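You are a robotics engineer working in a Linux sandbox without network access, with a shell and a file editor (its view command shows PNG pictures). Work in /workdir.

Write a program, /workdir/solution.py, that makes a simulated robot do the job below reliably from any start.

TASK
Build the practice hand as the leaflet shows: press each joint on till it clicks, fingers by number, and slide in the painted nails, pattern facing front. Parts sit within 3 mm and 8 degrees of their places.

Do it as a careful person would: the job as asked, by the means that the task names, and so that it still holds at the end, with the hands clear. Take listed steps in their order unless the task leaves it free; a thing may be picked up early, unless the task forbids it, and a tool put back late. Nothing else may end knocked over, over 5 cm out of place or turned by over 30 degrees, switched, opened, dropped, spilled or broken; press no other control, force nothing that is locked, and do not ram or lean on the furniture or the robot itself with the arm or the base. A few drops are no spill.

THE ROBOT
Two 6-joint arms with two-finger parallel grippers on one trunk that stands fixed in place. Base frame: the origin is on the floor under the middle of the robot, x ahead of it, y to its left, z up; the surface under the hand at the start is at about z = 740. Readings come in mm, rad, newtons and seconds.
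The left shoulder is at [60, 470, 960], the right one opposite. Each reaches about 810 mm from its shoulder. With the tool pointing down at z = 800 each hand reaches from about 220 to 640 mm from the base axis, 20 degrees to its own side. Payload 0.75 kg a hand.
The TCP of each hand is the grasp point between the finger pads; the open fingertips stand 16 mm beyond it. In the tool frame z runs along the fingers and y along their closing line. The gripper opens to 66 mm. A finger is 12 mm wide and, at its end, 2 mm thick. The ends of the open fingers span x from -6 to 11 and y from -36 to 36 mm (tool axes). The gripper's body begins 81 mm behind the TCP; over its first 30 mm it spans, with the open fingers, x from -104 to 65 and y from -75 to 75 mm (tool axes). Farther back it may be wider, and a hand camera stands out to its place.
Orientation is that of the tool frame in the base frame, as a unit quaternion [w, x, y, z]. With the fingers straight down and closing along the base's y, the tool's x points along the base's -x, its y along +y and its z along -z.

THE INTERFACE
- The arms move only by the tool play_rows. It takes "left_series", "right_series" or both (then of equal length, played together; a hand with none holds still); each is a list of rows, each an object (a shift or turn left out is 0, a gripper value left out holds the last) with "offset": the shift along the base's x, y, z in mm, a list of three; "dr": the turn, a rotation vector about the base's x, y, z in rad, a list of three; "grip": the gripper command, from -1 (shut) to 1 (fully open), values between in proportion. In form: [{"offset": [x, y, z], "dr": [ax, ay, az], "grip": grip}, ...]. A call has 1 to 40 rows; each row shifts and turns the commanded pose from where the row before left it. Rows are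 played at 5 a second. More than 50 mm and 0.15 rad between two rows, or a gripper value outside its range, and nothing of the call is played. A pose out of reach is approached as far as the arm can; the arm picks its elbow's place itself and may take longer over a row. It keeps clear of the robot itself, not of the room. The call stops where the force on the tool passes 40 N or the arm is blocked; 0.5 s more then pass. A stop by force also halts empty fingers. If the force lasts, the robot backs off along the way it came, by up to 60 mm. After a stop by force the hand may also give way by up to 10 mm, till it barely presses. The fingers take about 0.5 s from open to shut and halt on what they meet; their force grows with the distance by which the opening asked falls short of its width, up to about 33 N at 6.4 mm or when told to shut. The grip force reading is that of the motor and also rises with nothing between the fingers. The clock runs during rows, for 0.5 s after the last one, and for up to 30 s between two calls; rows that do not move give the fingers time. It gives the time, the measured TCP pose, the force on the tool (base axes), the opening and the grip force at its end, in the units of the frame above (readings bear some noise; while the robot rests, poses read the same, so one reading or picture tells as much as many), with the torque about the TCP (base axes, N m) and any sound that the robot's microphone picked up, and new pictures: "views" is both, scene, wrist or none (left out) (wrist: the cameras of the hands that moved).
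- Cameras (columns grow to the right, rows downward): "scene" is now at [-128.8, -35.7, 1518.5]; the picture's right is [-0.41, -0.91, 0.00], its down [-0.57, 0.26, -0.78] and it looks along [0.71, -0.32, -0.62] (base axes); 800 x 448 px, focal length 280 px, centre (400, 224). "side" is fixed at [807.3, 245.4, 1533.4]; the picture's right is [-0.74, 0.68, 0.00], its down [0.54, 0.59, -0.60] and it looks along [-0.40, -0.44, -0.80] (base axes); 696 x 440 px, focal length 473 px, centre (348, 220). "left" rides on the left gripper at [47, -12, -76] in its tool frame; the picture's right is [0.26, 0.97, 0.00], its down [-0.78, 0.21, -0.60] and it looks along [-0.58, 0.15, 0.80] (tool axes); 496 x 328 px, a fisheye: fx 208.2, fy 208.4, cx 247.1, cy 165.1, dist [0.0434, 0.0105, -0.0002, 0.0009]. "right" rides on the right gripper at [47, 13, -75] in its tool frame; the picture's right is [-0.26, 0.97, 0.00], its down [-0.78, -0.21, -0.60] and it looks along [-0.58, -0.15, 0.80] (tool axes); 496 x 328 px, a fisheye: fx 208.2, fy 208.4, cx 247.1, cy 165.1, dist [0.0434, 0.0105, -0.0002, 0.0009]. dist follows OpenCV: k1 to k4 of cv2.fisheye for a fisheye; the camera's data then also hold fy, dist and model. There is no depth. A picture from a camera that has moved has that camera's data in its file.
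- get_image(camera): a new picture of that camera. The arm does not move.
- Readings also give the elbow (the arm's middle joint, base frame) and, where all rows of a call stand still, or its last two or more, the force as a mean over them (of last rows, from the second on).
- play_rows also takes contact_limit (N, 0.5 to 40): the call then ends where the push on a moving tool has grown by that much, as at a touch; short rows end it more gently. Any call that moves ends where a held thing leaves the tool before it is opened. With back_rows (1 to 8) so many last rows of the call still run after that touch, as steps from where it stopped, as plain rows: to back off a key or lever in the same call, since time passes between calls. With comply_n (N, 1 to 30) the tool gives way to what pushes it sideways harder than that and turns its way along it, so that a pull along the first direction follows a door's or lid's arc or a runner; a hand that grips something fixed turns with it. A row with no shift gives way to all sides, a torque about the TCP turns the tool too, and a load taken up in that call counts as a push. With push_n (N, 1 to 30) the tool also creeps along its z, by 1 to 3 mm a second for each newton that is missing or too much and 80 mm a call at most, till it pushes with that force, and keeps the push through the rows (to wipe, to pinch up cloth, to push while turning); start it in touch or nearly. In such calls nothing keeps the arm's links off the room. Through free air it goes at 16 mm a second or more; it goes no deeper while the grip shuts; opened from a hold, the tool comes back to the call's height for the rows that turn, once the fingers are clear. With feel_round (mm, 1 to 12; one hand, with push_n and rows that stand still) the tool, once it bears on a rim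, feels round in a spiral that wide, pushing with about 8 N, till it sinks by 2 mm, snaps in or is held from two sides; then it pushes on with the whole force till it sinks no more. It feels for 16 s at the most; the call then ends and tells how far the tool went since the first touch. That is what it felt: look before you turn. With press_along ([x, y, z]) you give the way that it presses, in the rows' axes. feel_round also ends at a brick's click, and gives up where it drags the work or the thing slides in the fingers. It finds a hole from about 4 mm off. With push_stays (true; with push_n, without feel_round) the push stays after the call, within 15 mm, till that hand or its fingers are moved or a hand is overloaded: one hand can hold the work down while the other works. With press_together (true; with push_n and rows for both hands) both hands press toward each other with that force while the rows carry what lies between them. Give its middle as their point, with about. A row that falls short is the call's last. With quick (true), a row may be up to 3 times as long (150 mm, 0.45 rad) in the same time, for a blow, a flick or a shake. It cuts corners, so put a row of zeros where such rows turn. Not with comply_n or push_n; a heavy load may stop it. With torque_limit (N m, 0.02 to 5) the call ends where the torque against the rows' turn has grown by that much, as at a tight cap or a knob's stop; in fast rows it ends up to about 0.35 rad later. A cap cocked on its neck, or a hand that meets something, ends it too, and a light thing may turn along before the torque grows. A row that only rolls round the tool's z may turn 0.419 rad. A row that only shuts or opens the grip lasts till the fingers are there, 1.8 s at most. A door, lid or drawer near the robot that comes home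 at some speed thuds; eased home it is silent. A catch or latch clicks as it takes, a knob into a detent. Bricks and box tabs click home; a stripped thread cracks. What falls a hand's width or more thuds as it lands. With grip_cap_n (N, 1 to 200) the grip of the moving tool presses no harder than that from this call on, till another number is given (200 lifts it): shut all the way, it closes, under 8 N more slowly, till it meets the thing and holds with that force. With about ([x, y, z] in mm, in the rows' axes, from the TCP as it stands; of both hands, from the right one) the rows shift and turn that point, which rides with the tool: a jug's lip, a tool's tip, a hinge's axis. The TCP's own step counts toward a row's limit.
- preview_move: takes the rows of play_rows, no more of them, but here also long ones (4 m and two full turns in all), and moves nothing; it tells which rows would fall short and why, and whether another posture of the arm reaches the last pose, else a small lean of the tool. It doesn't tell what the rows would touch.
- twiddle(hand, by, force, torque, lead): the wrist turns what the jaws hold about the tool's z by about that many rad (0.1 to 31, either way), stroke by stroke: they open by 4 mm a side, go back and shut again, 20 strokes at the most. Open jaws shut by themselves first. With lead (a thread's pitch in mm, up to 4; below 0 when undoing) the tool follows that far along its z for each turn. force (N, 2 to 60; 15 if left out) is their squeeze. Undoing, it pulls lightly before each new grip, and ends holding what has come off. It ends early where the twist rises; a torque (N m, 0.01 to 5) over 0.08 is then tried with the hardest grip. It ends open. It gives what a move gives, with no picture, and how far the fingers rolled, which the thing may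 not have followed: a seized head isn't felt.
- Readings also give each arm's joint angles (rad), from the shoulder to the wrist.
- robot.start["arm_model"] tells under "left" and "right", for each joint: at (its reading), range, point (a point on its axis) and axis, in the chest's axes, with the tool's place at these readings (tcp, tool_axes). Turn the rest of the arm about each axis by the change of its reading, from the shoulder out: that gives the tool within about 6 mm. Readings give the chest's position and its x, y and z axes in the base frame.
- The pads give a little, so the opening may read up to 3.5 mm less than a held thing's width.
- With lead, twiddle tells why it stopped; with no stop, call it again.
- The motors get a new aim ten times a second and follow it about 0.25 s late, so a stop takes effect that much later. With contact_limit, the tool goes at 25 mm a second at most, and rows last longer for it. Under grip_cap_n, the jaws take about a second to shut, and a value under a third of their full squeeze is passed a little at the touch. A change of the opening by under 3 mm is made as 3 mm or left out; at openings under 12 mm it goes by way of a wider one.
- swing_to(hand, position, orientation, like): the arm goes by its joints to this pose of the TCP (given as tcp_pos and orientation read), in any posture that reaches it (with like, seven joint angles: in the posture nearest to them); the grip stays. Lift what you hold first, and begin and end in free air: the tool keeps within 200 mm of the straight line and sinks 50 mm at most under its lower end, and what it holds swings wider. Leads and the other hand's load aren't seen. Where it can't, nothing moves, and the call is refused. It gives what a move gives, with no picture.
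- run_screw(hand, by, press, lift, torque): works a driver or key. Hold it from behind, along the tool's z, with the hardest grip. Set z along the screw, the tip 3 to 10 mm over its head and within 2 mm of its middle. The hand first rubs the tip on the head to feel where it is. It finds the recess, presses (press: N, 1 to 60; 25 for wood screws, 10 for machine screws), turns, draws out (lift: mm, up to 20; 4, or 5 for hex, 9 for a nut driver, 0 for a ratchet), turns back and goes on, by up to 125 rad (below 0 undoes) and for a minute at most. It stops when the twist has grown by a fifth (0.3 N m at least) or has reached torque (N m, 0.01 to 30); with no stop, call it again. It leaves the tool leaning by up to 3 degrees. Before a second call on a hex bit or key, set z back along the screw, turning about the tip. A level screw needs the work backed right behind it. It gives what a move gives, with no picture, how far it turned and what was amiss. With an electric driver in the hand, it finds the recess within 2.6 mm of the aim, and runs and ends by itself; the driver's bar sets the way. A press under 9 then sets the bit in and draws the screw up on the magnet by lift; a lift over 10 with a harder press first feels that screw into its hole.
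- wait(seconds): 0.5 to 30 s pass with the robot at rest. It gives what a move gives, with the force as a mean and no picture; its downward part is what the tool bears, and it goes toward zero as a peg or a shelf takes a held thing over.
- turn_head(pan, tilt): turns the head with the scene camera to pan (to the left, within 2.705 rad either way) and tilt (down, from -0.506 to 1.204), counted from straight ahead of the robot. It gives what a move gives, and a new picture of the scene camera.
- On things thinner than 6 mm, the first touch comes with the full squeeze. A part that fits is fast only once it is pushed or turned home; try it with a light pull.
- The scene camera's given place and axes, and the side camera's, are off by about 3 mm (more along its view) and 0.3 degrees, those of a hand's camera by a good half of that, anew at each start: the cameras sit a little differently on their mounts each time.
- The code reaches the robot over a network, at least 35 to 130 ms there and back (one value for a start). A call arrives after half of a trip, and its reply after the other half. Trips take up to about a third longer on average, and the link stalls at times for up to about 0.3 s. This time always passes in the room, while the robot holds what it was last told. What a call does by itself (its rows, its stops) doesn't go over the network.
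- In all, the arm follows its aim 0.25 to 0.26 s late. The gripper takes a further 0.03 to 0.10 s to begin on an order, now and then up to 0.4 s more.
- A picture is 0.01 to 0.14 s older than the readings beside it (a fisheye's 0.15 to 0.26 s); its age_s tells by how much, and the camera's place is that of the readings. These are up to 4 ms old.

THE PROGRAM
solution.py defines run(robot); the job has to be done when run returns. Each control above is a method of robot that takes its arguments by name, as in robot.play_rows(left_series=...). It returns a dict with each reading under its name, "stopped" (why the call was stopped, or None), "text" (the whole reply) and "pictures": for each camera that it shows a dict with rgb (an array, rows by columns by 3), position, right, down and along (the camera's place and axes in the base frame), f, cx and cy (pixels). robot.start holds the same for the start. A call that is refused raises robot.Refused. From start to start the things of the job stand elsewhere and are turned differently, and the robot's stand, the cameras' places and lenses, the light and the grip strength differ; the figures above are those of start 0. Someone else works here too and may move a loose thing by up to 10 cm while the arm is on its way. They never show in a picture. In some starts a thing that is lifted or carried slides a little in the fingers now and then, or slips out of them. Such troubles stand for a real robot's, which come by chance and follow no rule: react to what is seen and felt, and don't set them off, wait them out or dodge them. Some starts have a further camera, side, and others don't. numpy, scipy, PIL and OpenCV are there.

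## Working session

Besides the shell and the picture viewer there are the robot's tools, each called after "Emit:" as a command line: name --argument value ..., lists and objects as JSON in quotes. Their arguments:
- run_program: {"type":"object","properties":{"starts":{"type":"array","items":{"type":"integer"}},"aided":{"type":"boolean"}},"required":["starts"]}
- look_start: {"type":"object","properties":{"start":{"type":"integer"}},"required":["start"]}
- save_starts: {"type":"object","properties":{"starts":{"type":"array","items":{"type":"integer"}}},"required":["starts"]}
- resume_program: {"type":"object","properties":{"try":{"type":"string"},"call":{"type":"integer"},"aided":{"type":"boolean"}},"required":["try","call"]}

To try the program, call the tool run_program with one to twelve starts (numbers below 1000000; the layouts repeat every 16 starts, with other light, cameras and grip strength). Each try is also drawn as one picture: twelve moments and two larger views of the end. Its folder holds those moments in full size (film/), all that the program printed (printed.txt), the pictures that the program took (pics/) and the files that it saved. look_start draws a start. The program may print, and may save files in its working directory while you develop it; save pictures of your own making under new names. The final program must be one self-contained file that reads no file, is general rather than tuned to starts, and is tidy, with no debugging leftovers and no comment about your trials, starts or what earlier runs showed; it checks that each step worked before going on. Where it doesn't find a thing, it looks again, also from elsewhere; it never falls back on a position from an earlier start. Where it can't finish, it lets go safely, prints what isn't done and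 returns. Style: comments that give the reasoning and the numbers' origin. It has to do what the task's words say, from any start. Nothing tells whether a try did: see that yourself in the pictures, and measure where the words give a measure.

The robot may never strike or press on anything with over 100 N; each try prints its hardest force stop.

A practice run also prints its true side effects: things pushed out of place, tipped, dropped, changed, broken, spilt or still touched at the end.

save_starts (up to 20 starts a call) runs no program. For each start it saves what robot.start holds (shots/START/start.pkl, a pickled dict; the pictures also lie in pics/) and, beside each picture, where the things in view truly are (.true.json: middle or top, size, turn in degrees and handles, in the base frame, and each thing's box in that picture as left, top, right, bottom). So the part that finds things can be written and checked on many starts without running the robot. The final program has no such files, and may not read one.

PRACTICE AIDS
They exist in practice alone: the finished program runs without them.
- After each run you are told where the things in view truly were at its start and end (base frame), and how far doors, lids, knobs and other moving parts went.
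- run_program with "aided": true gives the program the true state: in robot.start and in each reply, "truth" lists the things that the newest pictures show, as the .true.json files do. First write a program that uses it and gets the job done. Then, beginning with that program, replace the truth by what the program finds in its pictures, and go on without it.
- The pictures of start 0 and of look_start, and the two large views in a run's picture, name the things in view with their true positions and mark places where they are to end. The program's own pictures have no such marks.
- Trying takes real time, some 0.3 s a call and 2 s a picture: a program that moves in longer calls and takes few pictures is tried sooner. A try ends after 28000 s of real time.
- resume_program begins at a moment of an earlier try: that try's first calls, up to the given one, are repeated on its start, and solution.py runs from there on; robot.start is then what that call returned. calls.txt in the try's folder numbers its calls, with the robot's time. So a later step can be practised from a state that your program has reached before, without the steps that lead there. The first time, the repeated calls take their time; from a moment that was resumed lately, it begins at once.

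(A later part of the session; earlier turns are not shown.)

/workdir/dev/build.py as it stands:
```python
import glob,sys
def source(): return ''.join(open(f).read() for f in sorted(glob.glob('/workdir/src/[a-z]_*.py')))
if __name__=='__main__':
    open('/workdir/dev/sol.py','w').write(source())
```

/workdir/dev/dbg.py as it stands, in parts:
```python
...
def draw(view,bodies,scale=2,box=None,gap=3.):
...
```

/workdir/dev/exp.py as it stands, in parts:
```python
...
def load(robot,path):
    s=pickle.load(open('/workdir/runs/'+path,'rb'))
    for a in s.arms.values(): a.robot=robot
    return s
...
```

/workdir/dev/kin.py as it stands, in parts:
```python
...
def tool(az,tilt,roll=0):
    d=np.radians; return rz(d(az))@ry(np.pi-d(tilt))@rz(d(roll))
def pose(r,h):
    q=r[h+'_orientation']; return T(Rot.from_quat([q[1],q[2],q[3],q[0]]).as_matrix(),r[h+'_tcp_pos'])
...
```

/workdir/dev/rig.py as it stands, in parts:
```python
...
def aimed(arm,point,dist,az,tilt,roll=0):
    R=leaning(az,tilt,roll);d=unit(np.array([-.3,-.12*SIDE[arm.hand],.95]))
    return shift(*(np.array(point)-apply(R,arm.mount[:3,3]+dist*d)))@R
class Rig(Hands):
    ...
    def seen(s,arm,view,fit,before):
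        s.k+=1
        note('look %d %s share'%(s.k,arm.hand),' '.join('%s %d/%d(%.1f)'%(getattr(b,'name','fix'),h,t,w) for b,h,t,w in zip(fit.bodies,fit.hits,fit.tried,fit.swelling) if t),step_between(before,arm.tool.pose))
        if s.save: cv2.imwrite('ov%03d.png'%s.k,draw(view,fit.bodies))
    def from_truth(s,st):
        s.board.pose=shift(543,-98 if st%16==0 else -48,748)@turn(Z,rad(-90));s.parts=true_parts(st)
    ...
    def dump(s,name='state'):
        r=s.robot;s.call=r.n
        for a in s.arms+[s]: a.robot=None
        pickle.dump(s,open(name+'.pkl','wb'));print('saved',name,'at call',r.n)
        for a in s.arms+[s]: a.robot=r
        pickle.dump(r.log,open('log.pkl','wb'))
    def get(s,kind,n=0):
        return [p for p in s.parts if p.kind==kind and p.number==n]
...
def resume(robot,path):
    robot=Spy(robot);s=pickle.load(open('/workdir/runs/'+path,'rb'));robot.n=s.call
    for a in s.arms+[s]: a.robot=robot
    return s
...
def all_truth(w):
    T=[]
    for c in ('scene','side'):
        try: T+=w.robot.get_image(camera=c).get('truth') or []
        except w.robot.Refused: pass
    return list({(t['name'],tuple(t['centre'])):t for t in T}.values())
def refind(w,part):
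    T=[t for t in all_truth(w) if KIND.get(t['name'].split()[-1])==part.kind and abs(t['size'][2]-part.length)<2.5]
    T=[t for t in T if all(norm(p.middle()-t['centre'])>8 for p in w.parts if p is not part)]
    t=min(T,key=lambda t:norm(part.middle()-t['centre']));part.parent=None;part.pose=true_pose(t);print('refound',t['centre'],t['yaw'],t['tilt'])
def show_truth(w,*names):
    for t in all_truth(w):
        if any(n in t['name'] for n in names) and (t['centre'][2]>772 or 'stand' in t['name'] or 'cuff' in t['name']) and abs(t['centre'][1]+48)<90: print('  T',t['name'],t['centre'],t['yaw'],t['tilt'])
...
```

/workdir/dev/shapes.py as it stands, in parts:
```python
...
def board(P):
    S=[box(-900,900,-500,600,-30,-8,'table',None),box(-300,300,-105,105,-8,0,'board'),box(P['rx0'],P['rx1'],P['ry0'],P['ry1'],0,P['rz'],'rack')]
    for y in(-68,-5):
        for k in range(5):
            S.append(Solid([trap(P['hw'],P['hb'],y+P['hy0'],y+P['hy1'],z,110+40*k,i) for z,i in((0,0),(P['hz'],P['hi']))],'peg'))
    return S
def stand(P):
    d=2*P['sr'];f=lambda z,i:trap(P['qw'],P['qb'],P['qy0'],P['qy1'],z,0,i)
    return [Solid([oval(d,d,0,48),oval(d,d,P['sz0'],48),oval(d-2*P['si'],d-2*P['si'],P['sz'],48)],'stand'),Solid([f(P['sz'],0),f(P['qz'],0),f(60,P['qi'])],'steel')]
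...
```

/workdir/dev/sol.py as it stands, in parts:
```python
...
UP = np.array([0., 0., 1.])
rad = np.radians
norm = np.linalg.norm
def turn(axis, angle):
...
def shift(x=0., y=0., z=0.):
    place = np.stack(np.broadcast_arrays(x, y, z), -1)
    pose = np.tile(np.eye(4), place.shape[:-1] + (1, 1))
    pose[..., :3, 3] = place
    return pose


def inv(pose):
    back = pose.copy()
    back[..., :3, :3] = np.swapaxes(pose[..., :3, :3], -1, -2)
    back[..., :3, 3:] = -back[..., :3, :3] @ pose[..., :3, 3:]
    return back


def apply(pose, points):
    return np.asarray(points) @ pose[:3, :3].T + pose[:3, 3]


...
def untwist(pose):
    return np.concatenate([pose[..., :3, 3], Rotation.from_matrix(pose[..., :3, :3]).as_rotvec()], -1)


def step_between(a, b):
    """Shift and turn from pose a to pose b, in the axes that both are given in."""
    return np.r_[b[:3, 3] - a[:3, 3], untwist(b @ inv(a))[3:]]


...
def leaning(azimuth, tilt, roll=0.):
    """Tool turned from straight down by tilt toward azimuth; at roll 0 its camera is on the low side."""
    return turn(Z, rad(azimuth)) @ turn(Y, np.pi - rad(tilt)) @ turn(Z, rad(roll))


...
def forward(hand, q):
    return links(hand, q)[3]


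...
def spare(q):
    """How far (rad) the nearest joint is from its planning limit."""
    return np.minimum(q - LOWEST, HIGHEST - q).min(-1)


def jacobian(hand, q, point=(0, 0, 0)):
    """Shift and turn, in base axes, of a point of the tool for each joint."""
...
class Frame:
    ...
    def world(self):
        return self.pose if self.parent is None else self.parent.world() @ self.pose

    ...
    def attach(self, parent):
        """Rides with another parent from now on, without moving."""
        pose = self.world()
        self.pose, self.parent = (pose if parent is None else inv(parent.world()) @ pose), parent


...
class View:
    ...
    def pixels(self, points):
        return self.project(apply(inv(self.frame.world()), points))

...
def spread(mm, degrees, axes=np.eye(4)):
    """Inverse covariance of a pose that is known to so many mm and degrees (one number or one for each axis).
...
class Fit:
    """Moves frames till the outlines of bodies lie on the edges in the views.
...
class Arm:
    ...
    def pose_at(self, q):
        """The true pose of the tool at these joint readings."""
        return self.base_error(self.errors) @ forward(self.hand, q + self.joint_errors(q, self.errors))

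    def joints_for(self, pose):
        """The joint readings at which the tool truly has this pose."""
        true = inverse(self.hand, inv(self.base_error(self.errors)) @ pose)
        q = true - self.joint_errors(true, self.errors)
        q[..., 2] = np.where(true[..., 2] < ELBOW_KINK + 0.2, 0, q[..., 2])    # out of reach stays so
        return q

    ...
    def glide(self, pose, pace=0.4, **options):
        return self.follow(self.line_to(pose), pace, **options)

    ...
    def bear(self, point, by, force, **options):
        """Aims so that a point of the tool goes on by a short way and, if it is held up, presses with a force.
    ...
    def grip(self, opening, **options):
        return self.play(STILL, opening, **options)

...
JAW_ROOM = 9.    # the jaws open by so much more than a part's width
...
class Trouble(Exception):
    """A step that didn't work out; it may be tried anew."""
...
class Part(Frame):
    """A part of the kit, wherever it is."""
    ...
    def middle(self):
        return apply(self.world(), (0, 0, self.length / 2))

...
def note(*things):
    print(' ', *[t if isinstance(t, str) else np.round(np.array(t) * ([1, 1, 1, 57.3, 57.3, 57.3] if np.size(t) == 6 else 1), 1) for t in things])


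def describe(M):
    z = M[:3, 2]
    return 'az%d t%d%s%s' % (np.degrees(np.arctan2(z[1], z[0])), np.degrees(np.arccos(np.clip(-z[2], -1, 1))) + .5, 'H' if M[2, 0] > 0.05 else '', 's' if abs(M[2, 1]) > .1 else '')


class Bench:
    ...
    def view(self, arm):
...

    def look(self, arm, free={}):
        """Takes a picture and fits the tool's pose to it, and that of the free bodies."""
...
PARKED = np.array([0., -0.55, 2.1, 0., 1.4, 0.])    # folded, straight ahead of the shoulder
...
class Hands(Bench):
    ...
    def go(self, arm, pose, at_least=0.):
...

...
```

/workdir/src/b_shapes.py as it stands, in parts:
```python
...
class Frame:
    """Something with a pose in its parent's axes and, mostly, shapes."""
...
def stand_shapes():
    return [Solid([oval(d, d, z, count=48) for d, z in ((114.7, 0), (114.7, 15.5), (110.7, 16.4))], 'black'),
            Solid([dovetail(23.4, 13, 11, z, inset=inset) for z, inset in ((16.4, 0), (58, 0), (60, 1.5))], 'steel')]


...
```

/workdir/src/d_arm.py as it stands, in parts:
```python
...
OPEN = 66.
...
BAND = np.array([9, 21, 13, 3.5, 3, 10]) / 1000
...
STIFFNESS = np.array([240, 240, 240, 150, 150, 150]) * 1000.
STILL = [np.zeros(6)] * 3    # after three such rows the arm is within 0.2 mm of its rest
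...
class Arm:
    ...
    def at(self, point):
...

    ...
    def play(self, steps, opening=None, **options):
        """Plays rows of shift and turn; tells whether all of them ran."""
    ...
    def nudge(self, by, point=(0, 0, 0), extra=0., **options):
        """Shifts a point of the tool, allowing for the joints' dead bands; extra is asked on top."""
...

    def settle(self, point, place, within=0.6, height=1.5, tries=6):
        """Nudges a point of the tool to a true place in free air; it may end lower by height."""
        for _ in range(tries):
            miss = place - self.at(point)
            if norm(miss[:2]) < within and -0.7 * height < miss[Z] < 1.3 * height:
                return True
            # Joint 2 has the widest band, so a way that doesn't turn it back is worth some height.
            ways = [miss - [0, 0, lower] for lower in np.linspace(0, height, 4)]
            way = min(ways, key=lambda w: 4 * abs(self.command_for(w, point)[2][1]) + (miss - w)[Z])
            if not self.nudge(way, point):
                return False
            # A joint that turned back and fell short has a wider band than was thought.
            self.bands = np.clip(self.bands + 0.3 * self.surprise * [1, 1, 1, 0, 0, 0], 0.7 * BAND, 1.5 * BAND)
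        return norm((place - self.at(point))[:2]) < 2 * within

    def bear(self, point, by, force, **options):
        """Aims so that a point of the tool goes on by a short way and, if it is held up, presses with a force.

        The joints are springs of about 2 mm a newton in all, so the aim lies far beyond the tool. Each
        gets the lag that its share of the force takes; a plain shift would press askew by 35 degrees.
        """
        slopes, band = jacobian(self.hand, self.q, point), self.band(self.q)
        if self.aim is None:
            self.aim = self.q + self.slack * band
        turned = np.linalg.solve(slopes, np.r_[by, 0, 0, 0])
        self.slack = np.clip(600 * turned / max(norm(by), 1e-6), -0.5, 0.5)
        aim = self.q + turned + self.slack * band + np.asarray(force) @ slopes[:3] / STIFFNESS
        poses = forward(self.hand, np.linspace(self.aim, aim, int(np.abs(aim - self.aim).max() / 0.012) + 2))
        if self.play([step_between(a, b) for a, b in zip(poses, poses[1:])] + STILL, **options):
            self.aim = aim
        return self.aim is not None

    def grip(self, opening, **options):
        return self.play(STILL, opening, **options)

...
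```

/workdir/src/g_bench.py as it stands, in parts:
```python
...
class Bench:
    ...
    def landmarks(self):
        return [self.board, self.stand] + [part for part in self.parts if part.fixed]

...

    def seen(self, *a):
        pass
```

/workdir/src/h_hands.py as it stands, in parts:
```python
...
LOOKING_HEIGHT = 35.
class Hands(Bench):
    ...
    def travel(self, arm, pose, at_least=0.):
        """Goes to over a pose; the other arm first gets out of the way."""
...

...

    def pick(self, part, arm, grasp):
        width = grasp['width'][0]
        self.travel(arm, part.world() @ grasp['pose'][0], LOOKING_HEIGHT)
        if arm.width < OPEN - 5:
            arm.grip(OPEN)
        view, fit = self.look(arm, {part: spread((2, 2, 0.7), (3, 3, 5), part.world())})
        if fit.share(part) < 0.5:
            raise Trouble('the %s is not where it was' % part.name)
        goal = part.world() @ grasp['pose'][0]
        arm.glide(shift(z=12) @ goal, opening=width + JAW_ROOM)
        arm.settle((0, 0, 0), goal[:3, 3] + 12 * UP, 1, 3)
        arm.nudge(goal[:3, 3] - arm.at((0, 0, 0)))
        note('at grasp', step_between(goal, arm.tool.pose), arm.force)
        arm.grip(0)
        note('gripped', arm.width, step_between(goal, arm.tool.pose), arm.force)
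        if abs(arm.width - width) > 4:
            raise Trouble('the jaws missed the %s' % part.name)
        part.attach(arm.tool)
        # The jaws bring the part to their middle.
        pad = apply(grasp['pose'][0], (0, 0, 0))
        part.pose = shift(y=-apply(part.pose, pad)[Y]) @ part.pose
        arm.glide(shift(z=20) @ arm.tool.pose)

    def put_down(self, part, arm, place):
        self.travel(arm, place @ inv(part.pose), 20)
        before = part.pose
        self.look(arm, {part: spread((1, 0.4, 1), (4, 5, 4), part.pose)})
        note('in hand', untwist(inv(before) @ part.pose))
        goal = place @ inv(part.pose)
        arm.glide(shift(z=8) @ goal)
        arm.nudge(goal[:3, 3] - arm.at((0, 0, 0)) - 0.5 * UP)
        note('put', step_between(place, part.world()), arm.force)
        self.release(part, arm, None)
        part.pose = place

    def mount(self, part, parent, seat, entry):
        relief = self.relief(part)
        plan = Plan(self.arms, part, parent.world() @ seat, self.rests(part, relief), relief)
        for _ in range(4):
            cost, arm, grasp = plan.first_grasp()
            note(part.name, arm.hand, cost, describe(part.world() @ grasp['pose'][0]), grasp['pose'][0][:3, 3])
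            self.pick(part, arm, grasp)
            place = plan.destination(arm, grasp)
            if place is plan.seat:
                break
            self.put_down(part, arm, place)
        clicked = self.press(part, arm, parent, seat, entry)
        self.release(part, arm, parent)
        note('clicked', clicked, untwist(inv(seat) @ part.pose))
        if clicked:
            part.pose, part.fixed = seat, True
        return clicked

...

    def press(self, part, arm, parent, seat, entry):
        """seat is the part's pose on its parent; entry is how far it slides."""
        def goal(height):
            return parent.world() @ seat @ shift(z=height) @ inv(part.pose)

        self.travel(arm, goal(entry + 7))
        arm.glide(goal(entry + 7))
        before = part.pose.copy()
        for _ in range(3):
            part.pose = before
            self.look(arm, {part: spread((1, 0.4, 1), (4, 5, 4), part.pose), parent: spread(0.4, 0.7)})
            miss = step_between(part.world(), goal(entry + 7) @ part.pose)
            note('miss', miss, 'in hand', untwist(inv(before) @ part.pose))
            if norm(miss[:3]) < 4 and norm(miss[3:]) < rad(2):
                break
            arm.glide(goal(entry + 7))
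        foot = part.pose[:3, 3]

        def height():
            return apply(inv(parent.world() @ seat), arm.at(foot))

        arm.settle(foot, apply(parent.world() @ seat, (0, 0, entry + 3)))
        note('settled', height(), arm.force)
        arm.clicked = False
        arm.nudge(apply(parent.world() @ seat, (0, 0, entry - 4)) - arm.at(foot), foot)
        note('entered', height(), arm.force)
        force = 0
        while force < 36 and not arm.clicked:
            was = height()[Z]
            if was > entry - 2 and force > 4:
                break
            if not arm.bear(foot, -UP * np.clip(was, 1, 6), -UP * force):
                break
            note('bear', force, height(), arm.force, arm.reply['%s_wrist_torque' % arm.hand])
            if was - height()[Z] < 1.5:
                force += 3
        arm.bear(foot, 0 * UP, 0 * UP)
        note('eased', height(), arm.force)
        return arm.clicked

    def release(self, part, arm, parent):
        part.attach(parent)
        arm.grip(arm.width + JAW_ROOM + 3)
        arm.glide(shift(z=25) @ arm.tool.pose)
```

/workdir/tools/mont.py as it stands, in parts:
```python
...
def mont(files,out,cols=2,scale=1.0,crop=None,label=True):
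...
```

View /workdir/v/a.png

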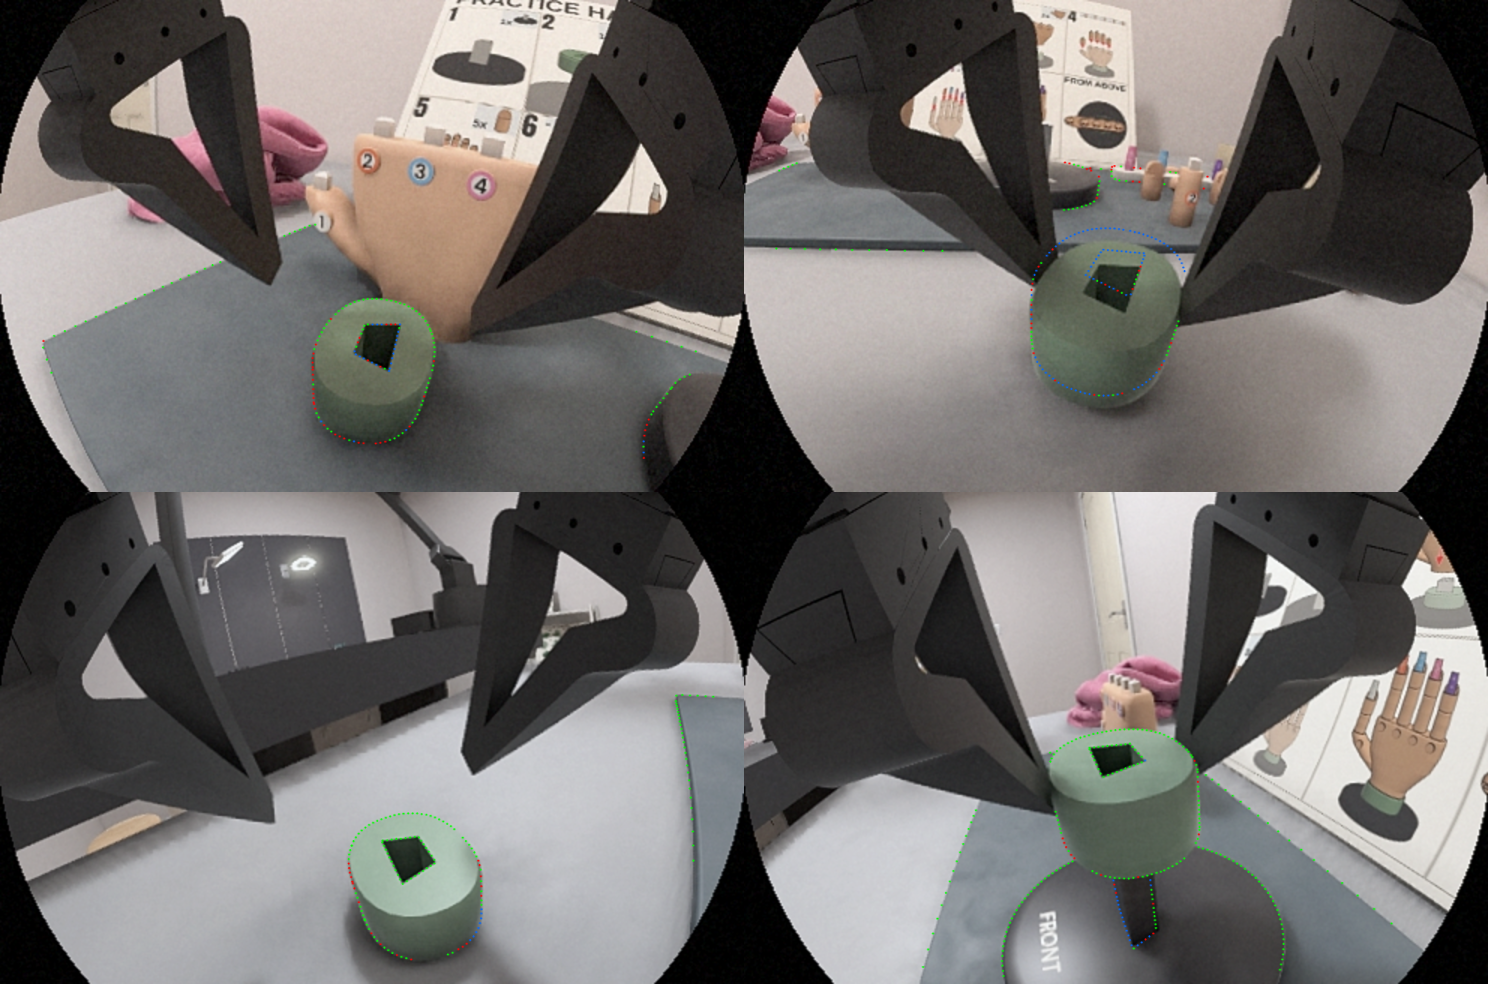

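```bash
cd /workdir; cat > solution.py <<'E'
import sys; sys.path.insert(0,'/workdir/dev')
from rig import *
def run(robot):
    w=resume(robot,'021_start4/cuff.pkl');R,L=w.arms
    cuff=w.get('cuff')[0];w.stand.pose=inv(w.board.world())@shift(536,-55,748)@turn(Z,rad(-92));cuff.pose=shift(z=18)@turn(Z,rad(-3))
    v,f=w.look(R,{cuff:spread(2,3),w.stand:spread((2,2,.1),(.1,.1,3))});note(untwist(cuff.pose),untwist(w.stand.pose))
    g=cuff.world()@shift(0,0,13)@turn(Z,np.pi)@leaning(0,15)@shift(-3.5,0,-8)
    if spare(R.joints_for(g))<0: g=cuff.world()@shift(0,0,13)@leaning(0,15)@shift(-3.5,0,-8)
    print(describe(g),R.joints_for(g))
    R.glide(shift(z=25)@g);R.glide(g);R.grip(0);note(R.width,step_between(g,R.tool.pose));cuff.attach(R.tool);foot=cuff.pose[:3,3];p0=cuff.world()
    for F in (0,5,10,15,20,24,28,31,34,37,40,43):
        ok=R.bear(foot,-UP,-F*UP);note(F,step_between(p0,cuff.world()),R.force,R.reply.get('right_mean force'))
        if not ok or R.clicked: break
    show_truth(w,'cuff','stand')
    R.bear(foot,0*UP,0*UP);note(step_between(p0,cuff.world()),R.force);show_truth(w,'cuff','stand')
    print(R.reply['text'])
E

```

```text
(no output)
```

Emit:
resume_program --try "021_start4" --call 90 --aided true

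```text
start 4: the program ran to its end; ended at 202 s after 18 calls; force stops 1, the hardest at 40 N; side effects: ph cuff is still touched; picture: runs/022_start4/film.png
truly, at the start (base frame, mm): wrist cuff middle [499.0, 63.0, 759.0], turned 16.0 degrees; painted nail middle [605.0, -238.0, 769.0], turned -90.0 degrees; painted nail middle [605.0, -318.0, 769.0], turned -90.0 degrees; painted nail middle [605.0, -198.0, 769.0], turned -90.0 degrees; painted nail middle [605.0, -158.0, 769.0], turned -90.0 degrees; painted nail middle [605.0, -278.0, 769.0], turned -90.0 degrees; practice palm middle [588.0, 138.0, 795.0], turned -90.0 degrees; practice thumb middle [377.0, -273.0, 748.0], turned -173.0 degrees; practice fingertip middle [538.0, -158.0, 766.0], turned -90.0 degrees; practice finger middle [475.0, -158.0, 774.0], turned -90.0 degrees; practice fingertip middle [573.0, -209.0, 757.0], turned -146.0 degrees; practice finger middle [457.0, -321.0, 756.0], turned -19.0 degrees; practice fingertip middle [538.0, -238.0, 766.0], turned -90.0 degrees; practice finger middle [475.0, -198.0, 776.0], turned -90.0 degrees; practice fingertip middle [678.0, -248.0, 749.0], turned 14.0 degrees; practice finger middle [475.0, -238.0, 770.0], turned -90.0 degrees
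truly, at the end (base frame, mm): wrist cuff middle [536.0, -56.0, 777.0], turned -96.0 degrees; painted nail middle [605.0, -238.0, 769.0], turned -90.0 degrees; painted nail middle [605.0, -198.0, 769.0], turned -90.0 degrees; painted nail middle [605.0, -158.0, 769.0], turned -90.0 degrees; practice palm middle [588.0, 138.0, 795.0], turned -90.0 degrees; practice thumb middle [377.0, -273.0, 748.0], turned -173.0 degrees; practice fingertip middle [538.0, -158.0, 766.0], turned -90.0 degrees; practice finger middle [475.0, -158.0, 774.0], turned -90.0 degrees; practice fingertip middle [572.0, -209.0, 757.0], turned -146.0 degrees; practice finger middle [457.0, -321.0, 756.0], turned -19.0 degrees; practice fingertip middle [538.0, -238.0, 766.0], turned -90.0 degrees; practice finger middle [475.0, -198.0, 776.0], turned -90.0 degrees; practice fingertip middle [678.0, -248.0, 749.0], turned 14.0 degrees; practice finger middle [475.0, -238.0, 770.0], turned -90.0 degrees; practice fingertip middle [512.0, -362.0, 750.0], turned 61.0 degrees; practice stand middle [536.0, -56.0, 778.0], turned -93.0 degrees
  look 20 right share fix 56/56(-0.2) fix 89/103(0.2) cuff 82/106(0.0) [-0.3  0.2 -0.2 -0.  -0.  -0. ]
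  [ 0.6 -0.  18.5 -0.  -0.2 -4.2] [ 7.9 -7.4  0.   0.  -0.  -1.2]
az84 t15 [ 0.65  1.15  0.57  0.24  1.24 -0.89]
  40.4 [-0.7 -0.8 -1.1 -0.6  0.1  0. ]
  0 [ 0.2  0.2 -0.   0.2 -0.2 -0.1] [5.9 4.1 4.7] [6.2 3.8 6.4]
  5 [ 0.4  0.4 -0.1  0.7 -0.3 -0.2] [ 6.   3.3 10.3] [ 5.7  3.6 10.8]
  10 [ 0.3  0.5 -0.2  0.8 -0.3 -0.1] [ 2.6  1.3 13.4] [ 2.1  0.9 13.4]
  15 [ 0.2  0.5 -0.3  1.2 -0.4 -0.2] [-2.5 -2.9 16.9] [-0.6 -1.  17.4]
  20 [ 0.3  0.7 -0.5  1.5 -0.5 -0.2] [ 5.5  3.7 23.6] [ 4.5  2.9 22.5]
  24 [ 0.5  0.9 -0.6  2.1 -0.6 -0.2] [ 5.   3.7 28.2] [ 5.8  3.8 27.5]
  28 [ 0.4  1.  -0.8  2.8 -0.7 -0.1] [ 6.5  3.4 32. ] [ 6.   3.8 30.9]
  31 [ 0.5  1.3 -1.3  3.3 -0.8 -0.3] [ 4.4  1.6 33.2] [ 4.4  2.3 33.2]
   [103] TEXT ['stopped in row 4 (right hand): the force on the tool passed its limit at 40 N (the readings are from after the']
  34 [ 0.3  0.7 -0.5  3.8 -0.8 -0.3] [-8.2 -6.6  0.5] [10.4  5.6 38.5]
   [104] TEXT ['taken']
   [105] TEXT ['taken']
  T wrist cuff [536.0, -56.0, 777.0] -96.0 0
  T practice stand [536.0, -56.0, 778.0] -93.0 0
  [ 0.4  0.8 -0.5  3.8 -0.8 -0.3] [-6.3 -4.2  0.5]
   [107] TEXT ['taken']
   [108] TEXT ['taken']
  T wrist cuff [536.0, -56.0, 777.0] -96.0 0
  T practice stand [536.0, -56.0, 778.0] -93.0 0
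time_s: 202.4
left_tcp_pos: [293.1, 462.7, 1057.1]
left_orientation: [0.105, -0.007, 0.994, -0.009]
left_wrist_force: [-0.1, 0.1, 0.5]
left_mean force: [0.44, -0.08, 0.09]
left_wrist_torque: [0.0, 0.0, 0.0]
left_gripper_width: 52.4
left_finger_force: 0.1
left_joint angles: [0.019, -0.559, 0.0, 2.108, 0.014, 1.382, 0.031]
left_elbow: [-49.1, 472.1, 1246.1]
right_tcp_pos: [536.6, -55.0, 790.5]
right_orientation: [0.128, -0.661, 0.729, 0.12]
right_wrist_force: [-6.3, -4.2, 0.5]
right_mean force: [-6.85, -5.0, 0.05]
right_wrist_torque: [0.05, -0.02, 0.03]
right_gripper_width: 40.4
right_finger_force: 33.0
right_joint angles: [0.634, 1.086, 0.0, 0.719, 0.293, 1.121, -0.939]
right_elbow: [296.0, -296.1, 1047.2]
right joints allow a turn about the tool's z of: [4.014, -2.094]
chest position: [0.0, 0.0, 959.9]
chest axes: [[1.0, 0.0, 0.0], [0.0, 1.0, 0.0], [0.0, 0.0, 1.0]]
head pan, tilt: [0.124, 1.063]
stops so far: 1, the hardest at 40 N
```

```bash
cd /workdir; ls runs/002_start1 runs/002_start1/pics runs/003_start4/pics | head -80; cat runs/022_start4/calls.txt | tail -22 | cut -c1-200; python - <<'E'
import json
for t in json.load(open('/workdir/shots/4/pics/000_side.true.json'))['things'][:30]:
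    if 'stand' in t['name'] or 'cuff' in t['name'] or 'palm' in t['name']: print(t)
E
```

```text
runs/002_start1:
pics

runs/002_start1/pics:
000_left.json
000_left.png
000_right.json
000_right.png
000_scene.json
000_scene.png
000_side.json
000_side.png

runs/003_start4/pics:
000_left.json
000_left.png
000_right.json
000_right.png
000_scene.json
000_scene.png
000_side.json
000_side.png
002_right.json
002_right.png
003_right.json
003_right.png
005_right.json
005_right.png
006_right.json
006_right.png
007_right.json
007_right.png
009_right.json
009_right.png
010_right.json
010_right.png
011_right.json
011_right.png
012_right.json
012_right.png
015_right.json
015_right.png
016_right.json
016_right.png
017_right.json
017_right.png
020_right.json
020_right.png
021_right.json
021_right.png
022_right.json
022_right.png
025_right.json
025_right.png
026_right.json
026_right.png
027_right.json
027_right.png
030_right.json
030_right.png
033_left.json
033_left.png
034_left.json
034_left.png
036_left.json
036_left.png
037_scene.json
037_scene.png
87 176.8 s play_rows
88 178.6 s play_rows
89 178.6 s get_image
90 178.7 s get_image
91 179.4 s play_rows
92 184.1 s play_rows
93 185.8 s play_rows
94 187.2 s play_rows
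95 188.5 s play_rows
96 189.9 s play_rows
97 191.6 s play_rows
98 193.2 s play_rows
99 194.9 s play_rows
100 196.4 s play_rows
101 198.2 s play_rows
102 199.8 s play_rows
103 200.9 s play_rows
104 201.0 s get_image
105 201.0 s get_image
106 202.4 s play_rows
107 202.4 s get_image
108 202.5 s get_image
{'name': 'wrist cuff', 'centre': [499.0, 63.0, 759.0], 'size': [57.0, 42.0, 22.0], 'yaw': 16.0, 'tilt': 0, 'foot_top_z': [748.0, 770.0], 'box': [333, 284, 367, 319]}
{'name': 'practice palm', 'centre': [588.0, 138.0, 795.0], 'size': [135.0, 37.0, 94.0], 'yaw': -90.0, 'tilt': 0, 'foot_top_z': [748.0, 842.0], 'box': [290, 303, 337, 400]}
```

View /workdir/runs/022_start4/film.png

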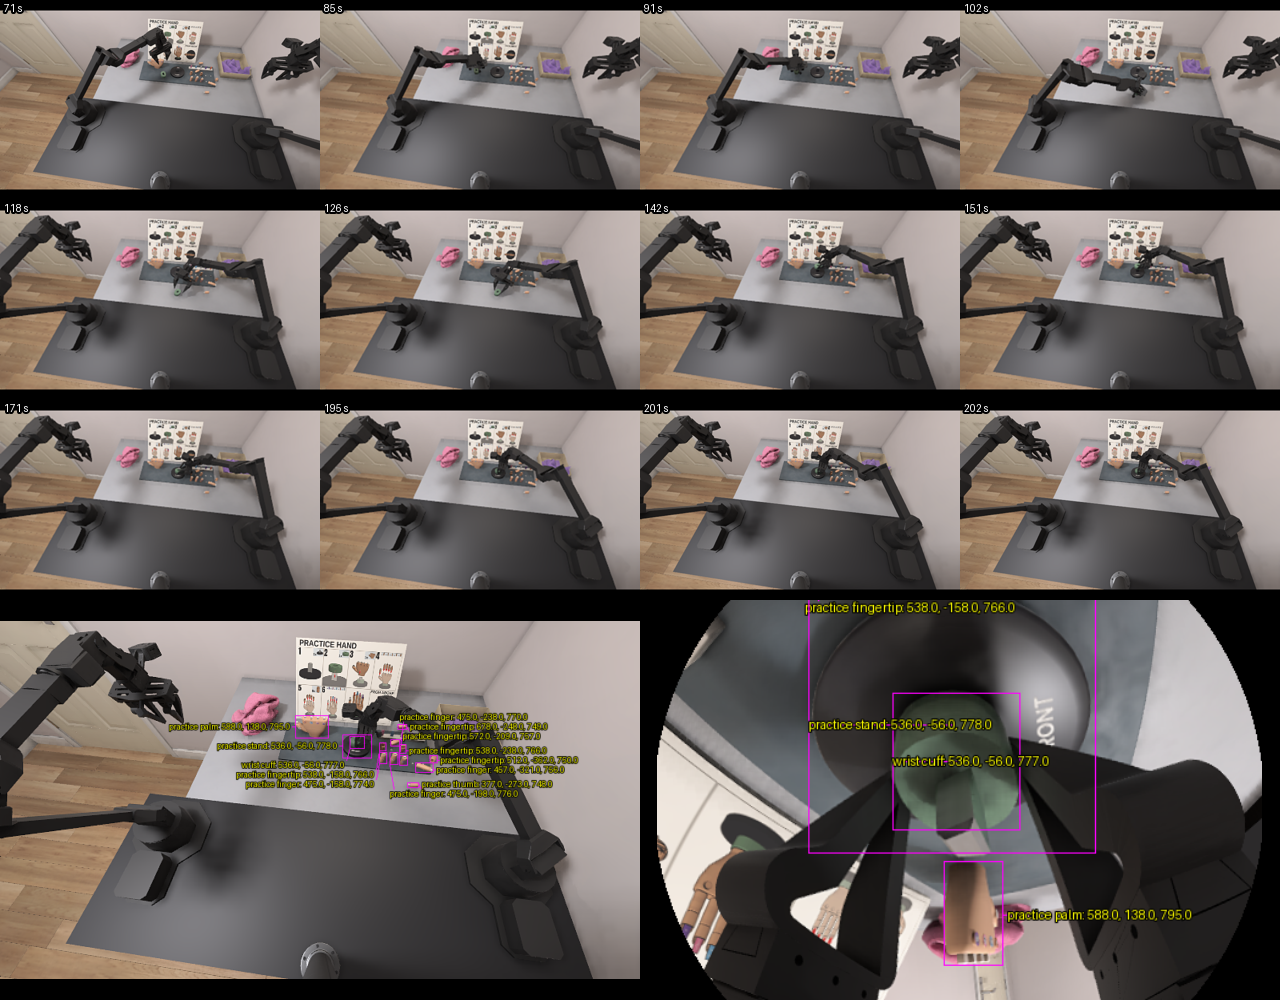

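```bash
cd /workdir; cat > solution.py <<'E'
import sys; sys.path.insert(0,'/workdir/dev')
from rig import *
def run(robot):
    w=resume(robot,'021_start4/cuff.pkl');R,L=w.arms
    w.stand.pose=inv(w.board.world())@shift(536,-55,748)@turn(Z,rad(-92))
    for t in all_truth(w):
        if 'cuff' in t['name'] or 'stand' in t['name'] or 'leaf' in t['name']: print(t)
    w.go(R,R.pose_at(PARKED))
    k=0
    for y,z in ((110,930),(0,930),(110,830),(0,830)):
        M=aimed(L,(775+(z-873)*.3,y,z),190,-25,55)
        q=L.joints_for(M);print(spare(q))
        if spare(q)<-.1: continue
        w.go(L,M);v=w.view(L)
        P=shift(775,13,873)@turn(Z,rad(1))@turn(Y,rad(15))
        a,b=np.meshgrid(np.arange(y+110,y-110,-.3),np.arange(z-873+80,z-873-80,-.3))
        px=v.pixels(apply(P,np.c_[0*a.ravel()-10,a.ravel()-13,b.ravel()])).reshape(a.shape+(2,)).astype(np.float32)
        cv2.imwrite('leaf%d.png'%k,cv2.remap(v.image,px,None,cv2.INTER_CUBIC)[:,:,::-1]);k+=1
    mont(['leaf%d.png'%i for i in range(k)],'/workdir/v/a.png',2)
E

```

```text
(no output)
```

Emit:
resume_program --try "021_start4" --call 90 --aided true

```text
start 4: the program ran to its end; ended at 191 s after 7 calls; force stops 0; side effects: none; picture: runs/023_start4/film.png
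truly, at the start (base frame, mm): wrist cuff middle [499.0, 63.0, 759.0], turned 16.0 degrees; painted nail middle [605.0, -238.0, 769.0], turned -90.0 degrees; painted nail middle [605.0, -318.0, 769.0], turned -90.0 degrees; painted nail middle [605.0, -198.0, 769.0], turned -90.0 degrees; painted nail middle [605.0, -158.0, 769.0], turned -90.0 degrees; painted nail middle [605.0, -278.0, 769.0], turned -90.0 degrees; practice palm middle [588.0, 138.0, 795.0], turned -90.0 degrees; practice thumb middle [377.0, -273.0, 748.0], turned -173.0 degrees; practice fingertip middle [538.0, -158.0, 766.0], turned -90.0 degrees; practice finger middle [475.0, -158.0, 774.0], turned -90.0 degrees; practice fingertip middle [573.0, -209.0, 757.0], turned -146.0 degrees; practice finger middle [457.0, -321.0, 756.0], turned -19.0 degrees; practice fingertip middle [538.0, -238.0, 766.0], turned -90.0 degrees; practice finger middle [475.0, -198.0, 776.0], turned -90.0 degrees; practice fingertip middle [678.0, -248.0, 749.0], turned 14.0 degrees; practice finger middle [475.0, -238.0, 770.0], turned -90.0 degrees
truly, at the end (base frame, mm): wrist cuff middle [536.0, -56.0, 777.0], turned -96.0 degrees; practice palm middle [588.0, 138.0, 795.0], turned -90.0 degrees; practice thumb middle [377.0, -273.0, 748.0], turned -173.0 degrees; practice fingertip middle [538.0, -158.0, 766.0], turned -90.0 degrees; practice finger middle [475.0, -158.0, 774.0], turned -90.0 degrees; practice fingertip middle [572.0, -209.0, 757.0], turned -146.0 degrees; practice finger middle [457.0, -321.0, 756.0], turned -19.0 degrees; practice fingertip middle [538.0, -238.0, 766.0], turned -90.0 degrees; practice finger middle [475.0, -198.0, 776.0], turned -90.0 degrees; practice fingertip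 middle [678.0, -248.0, 749.0], turned 14.0 degrees; practice finger middle [475.0, -238.0, 770.0], turned -90.0 degrees; practice fingertip middle [512.0, -362.0, 750.0], turned 60.0 degrees; practice leaflet middle [775.0, 13.0, 873.0], turned -89.0 degrees; practice stand middle [536.0, -56.0, 778.0], turned -93.0 degrees; practice work board middle [543.0, -48.0, 753.0], turned -90.0 degrees; pink t-shirt middle [662.0, 385.0, 775.0], its own corners (two of the hem, then the upper outer ends) [[686.0, 325.0, 741.0], [639.0, 376.0, 741.0], [672.0, 493.0, 741.0], [701.0, 410.0, 741.0]], the middle of its top edge [684.0, 401.0, 817.0], 17% lying open
   [91] TEXT ['taken']
   [92] TEXT ['taken']
{'name': 'wrist cuff', 'centre': [536.0, -56.0, 777.0], 'size': [57.0, 42.0, 22.0], 'yaw': -96.0, 'tilt': 0, 'foot_top_z': [766.0, 788.0]}
{'name': 'practice stand', 'centre': [536.0, -56.0, 778.0], 'size': [116.0, 116.0, 60.0], 'yaw': -93.0, 'tilt': 0, 'foot_top_z': [748.0, 808.0]}
0.21020065605405863
[ WARN:0@7.269] global loadsave.cpp:1063 imwrite_ Unsupported depth image for selected encoder is fallbacked to CV_8U.
-0.49570000000000003
-0.12403462359121023
0.050436912749425744
```

View /workdir/v/a.png

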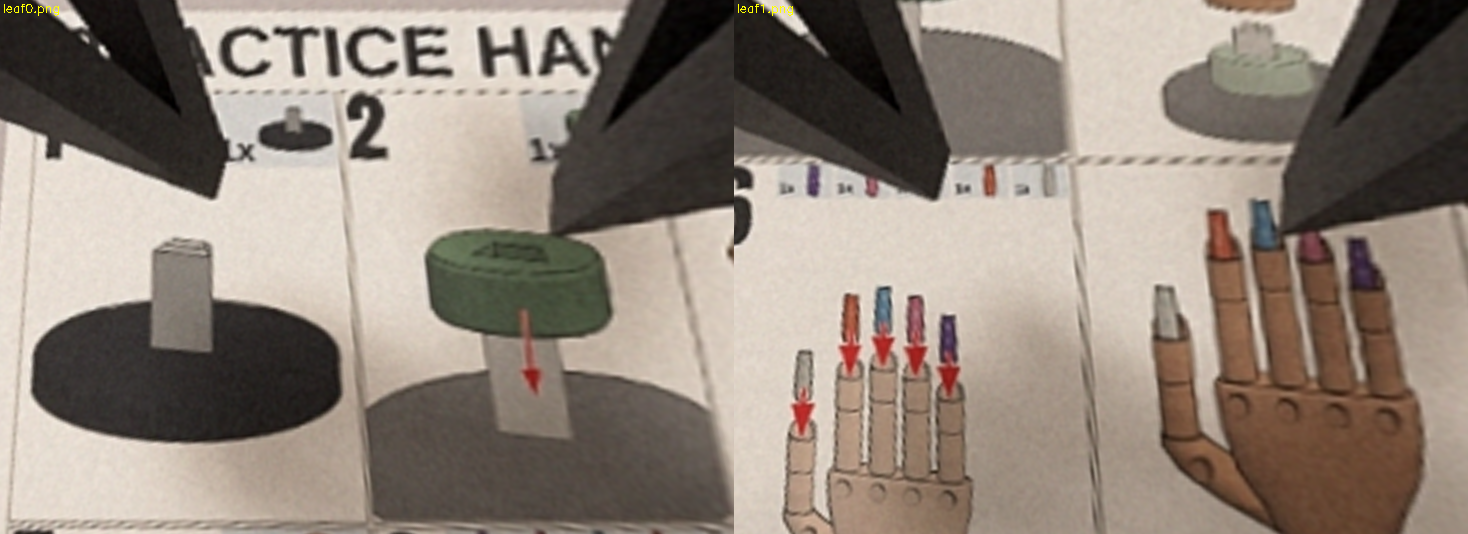

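```bash
cd /workdir; python - <<'E'
p='src/b_shapes.py';s=open(p).read()
s=s.replace("((114.7, 0), (114.7, 15.5), (110.7, 16.4))","((115.4, 0), (115.4, 15), (110, 18))").replace("((16.4, 0), (58, 0), (60, 1.5))","((18, 0), (58, 0), (60, 1.5))")
open(p,'w').write(s)
p='src/d_arm.py';s=open(p).read()
a=s.index('    def settle(');b=s.index('    def bear(')
s=s[:a]+'''    def lower(self, point, place, within=0.5):
        """Brings a point of the tool down to a true place in free air, mending its sideways miss on the way.

        Joint 2 has the widest dead band, and going down in steps never turns it back.
        """
        for _ in range(3):
            for share in (0.35, 0.4, 0.45, 0.55, 1):
                miss = place - self.at(point)
                if share == 1 and miss[Z] > -0.5 and norm(miss[:2]) < within:
                    break
                if not self.nudge([miss[X], miss[Y], min(share * miss[Z], -0.8)], point):
                    return False
                note('    lower', self.at(point) - place, self.surprise[:3] * 1000)
                # A joint that turned back and fell short has a wider band than was thought.
                self.bands = np.clip(self.bands + 0.3 * self.surprise * [1, 1, 1, 0, 0, 0], 0.7 * BAND, 1.6 * BAND)
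            if norm((place - self.at(point))[:2]) < within:
                return True
            within *= 1.5
            self.nudge(place - self.at(point) + 11 * UP, point)
        return False

'''+s[b:]
a=s.index('    def bear(');b=s.index('    def grip(')
s=s[:a]+'''    def bear(self, point, forces, way=-UP, **options):
        """Presses a point of the tool on what it touches with one force after the other; it gives way along way.

        The joints are springs of about 2 mm a newton in all, so the aim lies far beyond the tool. Each
        gets the lag that its share of the force takes; a plain shift would press askew by 35 degrees.
        """
        slopes, band = jacobian(self.hand, self.q, point), self.band(self.q)
        aims = [self.q + self.slack * band if self.aim is None else self.aim]
        self.slack = np.clip(600 * np.linalg.solve(slopes, np.r_[way, 0, 0, 0]), -0.5, 0.5)
        for force in forces:
            aim = self.q + self.slack * band + np.asarray(force) @ slopes[:3] / STIFFNESS
            aims += list(np.linspace(aims[-1], aim, int(np.abs(aim - aims[-1]).max() / 0.012) + 2)[1:])
        poses = forward(self.hand, np.array(aims))
        if self.play([step_between(a, b) for a, b in zip(poses, poses[1:])] + STILL, **options):
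            self.aim = aims[-1]
        return self.aim is not None

'''+s[b:]
open(p,'w').write(s)

p='src/h_hands.py';s=open(p).read()
a=s.index('    def pick(');b=s.index('    def mount(')
s=s[:a]+'''    def pick(self, part, arm, grasp):
        width = grasp['width'][0]
        self.travel(arm, part.world() @ grasp['pose'][0], LOOKING_HEIGHT)
        if arm.width < OPEN - 5:
            arm.grip(OPEN)
        if not self.locate(self.look(arm)[0], part, spread((2, 2, 0.7), (3, 3, 5), part.world()), 12):
            raise Trouble('the %s is not where it was' % part.name)
        goal = part.world() @ grasp['pose'][0]
        arm.glide(shift(z=14) @ goal, opening=width + JAW_ROOM)
        arm.lower((0, 0, 0), goal[:3, 3], 1.5, (0.45, 0.6, 1))
        note('at grasp', step_between(goal, arm.tool.pose), arm.force)
        arm.grip(0)
        note('gripped', arm.width, step_between(goal, arm.tool.pose), arm.force)
        if abs(arm.width - width) > 4:
            raise Trouble('the jaws missed the %s' % part.name)
        part.attach(arm.tool)
        # The jaws bring the part to their middle.
        pad = apply(grasp['pose'][0], (0, 0, 0))
        part.pose = shift(y=-apply(part.pose, pad)[Y]) @ part.pose
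        arm.glide(shift(z=20) @ arm.tool.pose)

    def look_at_load(self, arm, part, free={}):
        """Fits how the part lies in the jaws."""
        before = part.pose
        view, _ = self.look(arm, free)
        if not self.locate(view, part, spread((1, 0.4, 1), (4, 5, 4), part.pose), 0):
            part.pose = before
            if not self.locate(view, part, spread((5, 0.4, 5), (4, 15, 4), part.pose), 24):
                raise Trouble('the %s is not in the jaws as it was' % part.name)
        note('in hand', step_between(before, part.pose))

    def put_down(self, part, arm, place):
        self.travel(arm, place @ inv(part.pose), 20)
        self.look_at_load(arm, part)
        goal = place @ inv(part.pose)
        arm.glide(shift(z=12) @ goal)
        arm.lower((0, 0, 0), goal[:3, 3] - 0.5 * UP, 5, (0.6, 1))
        note('put', step_between(place, part.world()), arm.force)
        self.release(part, arm, None)
        part.pose = place

'''+s[b:]
a=s.index('    def press(');b=s.index('    def release(')
s=s[:a]+'''    def press(self, part, arm, parent, seat, entry):
        """seat is the part's pose on its parent; entry is how far it slides."""
        def hover():
            return parent.world() @ seat @ shift(z=entry + 12)

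        def height():
            return apply(inv(parent.world() @ seat), arm.at(foot))

        self.travel(arm, hover() @ inv(part.pose))
        for _ in range(3):
            arm.glide(hover() @ inv(part.pose))
            self.look_at_load(arm, part, {self.stand: spread((3, 3, 0.1), (0.1, 0.1, 2))})
            miss = step_between(part.world(), hover())
            note('miss', miss)
            if norm(miss[:3]) < 4 and norm(miss[3:]) < rad(2):
                break
        foot = part.pose[:3, 3]
        arm.lower(foot, apply(parent.world() @ seat, (0, 0, entry + 1)))
        arm.clicked = False
        arm.nudge(-(height()[Z] - entry + 5) * UP, foot)
        note('entered', height(), arm.force)
        for _ in range(2):
            if height()[Z] > entry - 3.2:
                around = rad(np.arange(0, 361, 45))
                arm.bear(foot, [-4 * UP] + [(4 * np.cos(a), 4 * np.sin(a), -4) for a in around] + [-4 * UP])
                note('wiggled', height(), arm.force)
        if height()[Z] > entry - 3.2:
            arm.bear(foot, [0 * UP], 0 * UP)
            raise Trouble('the %s does not go on' % part.name)
        while height()[Z] > 4:
            was = height()[Z]
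            arm.nudge(-min(was - 1, 12) * UP, foot)
            note('slid', height(), arm.force)
            if was - height()[Z] < 2:
                break
        for force in range(3, 5 if part.kind in ('cuff', 'nail') else 32, 3):
            if arm.clicked or not arm.bear(foot, [-force * UP]):
                break
            note('bear', force, height(), arm.force, step_between(parent.world() @ seat, part.world())[3:] * 57.3)
        arm.bear(foot, [0 * UP], 0 * UP)
        note('eased', height(), arm.force)
        return arm.clicked or part.kind in ('cuff', 'nail')

'''+s[b:]
open(p,'w').write(s)
p='src/d_arm.py';s=open(p).read()
s=s.replace("def lower(self, point, place, within=0.5):","def lower(self, point, place, within=0.5, shares=(0.3, 0.35, 0.45, 0.55, 1)):").replace("for share in (0.35, 0.4, 0.45, 0.55, 1):","for share in shares:")
open(p,'w').write(s)
p='src/g_bench.py';s=open(p).read()
s=s.replace("""    def seen(self""","""    def locate(self, view, part, prior, search):
        \"\"\"Fits a part to a view; it stays as it was unless most of its outline is found.\"\"\"
        before = part.pose
        fit = Fit([view], [part], {part: prior}, (6, 4, 3, 2), search)
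        self.seen(None, view, fit, inv(before) @ part.pose)
        if fit.share() < 0.6:
            part.pose = before
        return fit.share() >= 0.6

    def seen(self""")
s=s.replace("if part.fixed]","if part.fixed and part.kind != 'cuff']")
open(p,'w').write(s)
p='dev/rig.py';s=open(p).read()
s=s.replace("""        s.k+=1
        note('look %d %s share'%(s.k,arm.hand),' '.join('%s %d/%d(%.1f)'%(getattr(b,'name','fix'),h,t,w) for b,h,t,w in zip(fit.bodies,fit.hits,fit.tried,fit.swelling) if t),step_between(before,arm.tool.pose))
        if s.save: cv2.imwrite('ov%03d.png'%s.k,draw(view,fit.bodies))""","""        s.k+=arm is not None
        note('look %d %s'%(s.k,arm.hand) if arm else '   locate',' '.join('%s %d/%d(%.1f)'%(getattr(b,'name','fix').replace(' ',''),h,t,w) for b,h,t,w in zip(fit.bodies,fit.hits,fit.tried,fit.swelling) if t),step_between(before,arm.tool.pose) if arm else untwist(before))
        if s.save: cv2.imwrite('ov%03d.png'%s.k,draw(view,list(dict.fromkeys(s.landmarks()+fit.bodies))))""")
s=s.replace("t['centre'],t['yaw'],t['tilt'])\ndef mount","t['centre'],t['yaw'],t['tilt'],t['foot_top_z'])\ndef mount")
s+='''
def refresh(w):
    for p in w.parts:
        q=Part(p.kind,p.number,p.pose);p.grasps,p.shapes,p.solids,p.clouds,p.length=q.grasps,q.shapes,q.solids,{},q.length
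    for b,f in ((w.board,board_shapes),(w.stand,stand_shapes)):
        q=Frame(b.pose,None,f());b.shapes,b.solids,b.clouds=q.shapes,q.solids,{}
'''
open(p,'w').write(s)
E
cat > solution.py <<'E'
import sys; sys.path.insert(0,'/workdir/dev')
from rig import *
def run(robot):
    w=resume(robot,'021_start4/cuff.pkl');R,L=w.arms;refresh(w)
    cuff=w.get('cuff')[0];w.stand.pose=inv(w.board.world())@shift(536,-55,748)@turn(Z,rad(-92));cuff.pose=shift(z=18)@turn(Z,rad(-3));cuff.fixed=True
    palm=w.get('palm')[0]
    ok=mount(w,palm,w.stand,shift(z=40),20);show_truth(w,'cuff','stand','palm');w.dump('palm')
E
python dev/build.py
```

```text
(no output)
```

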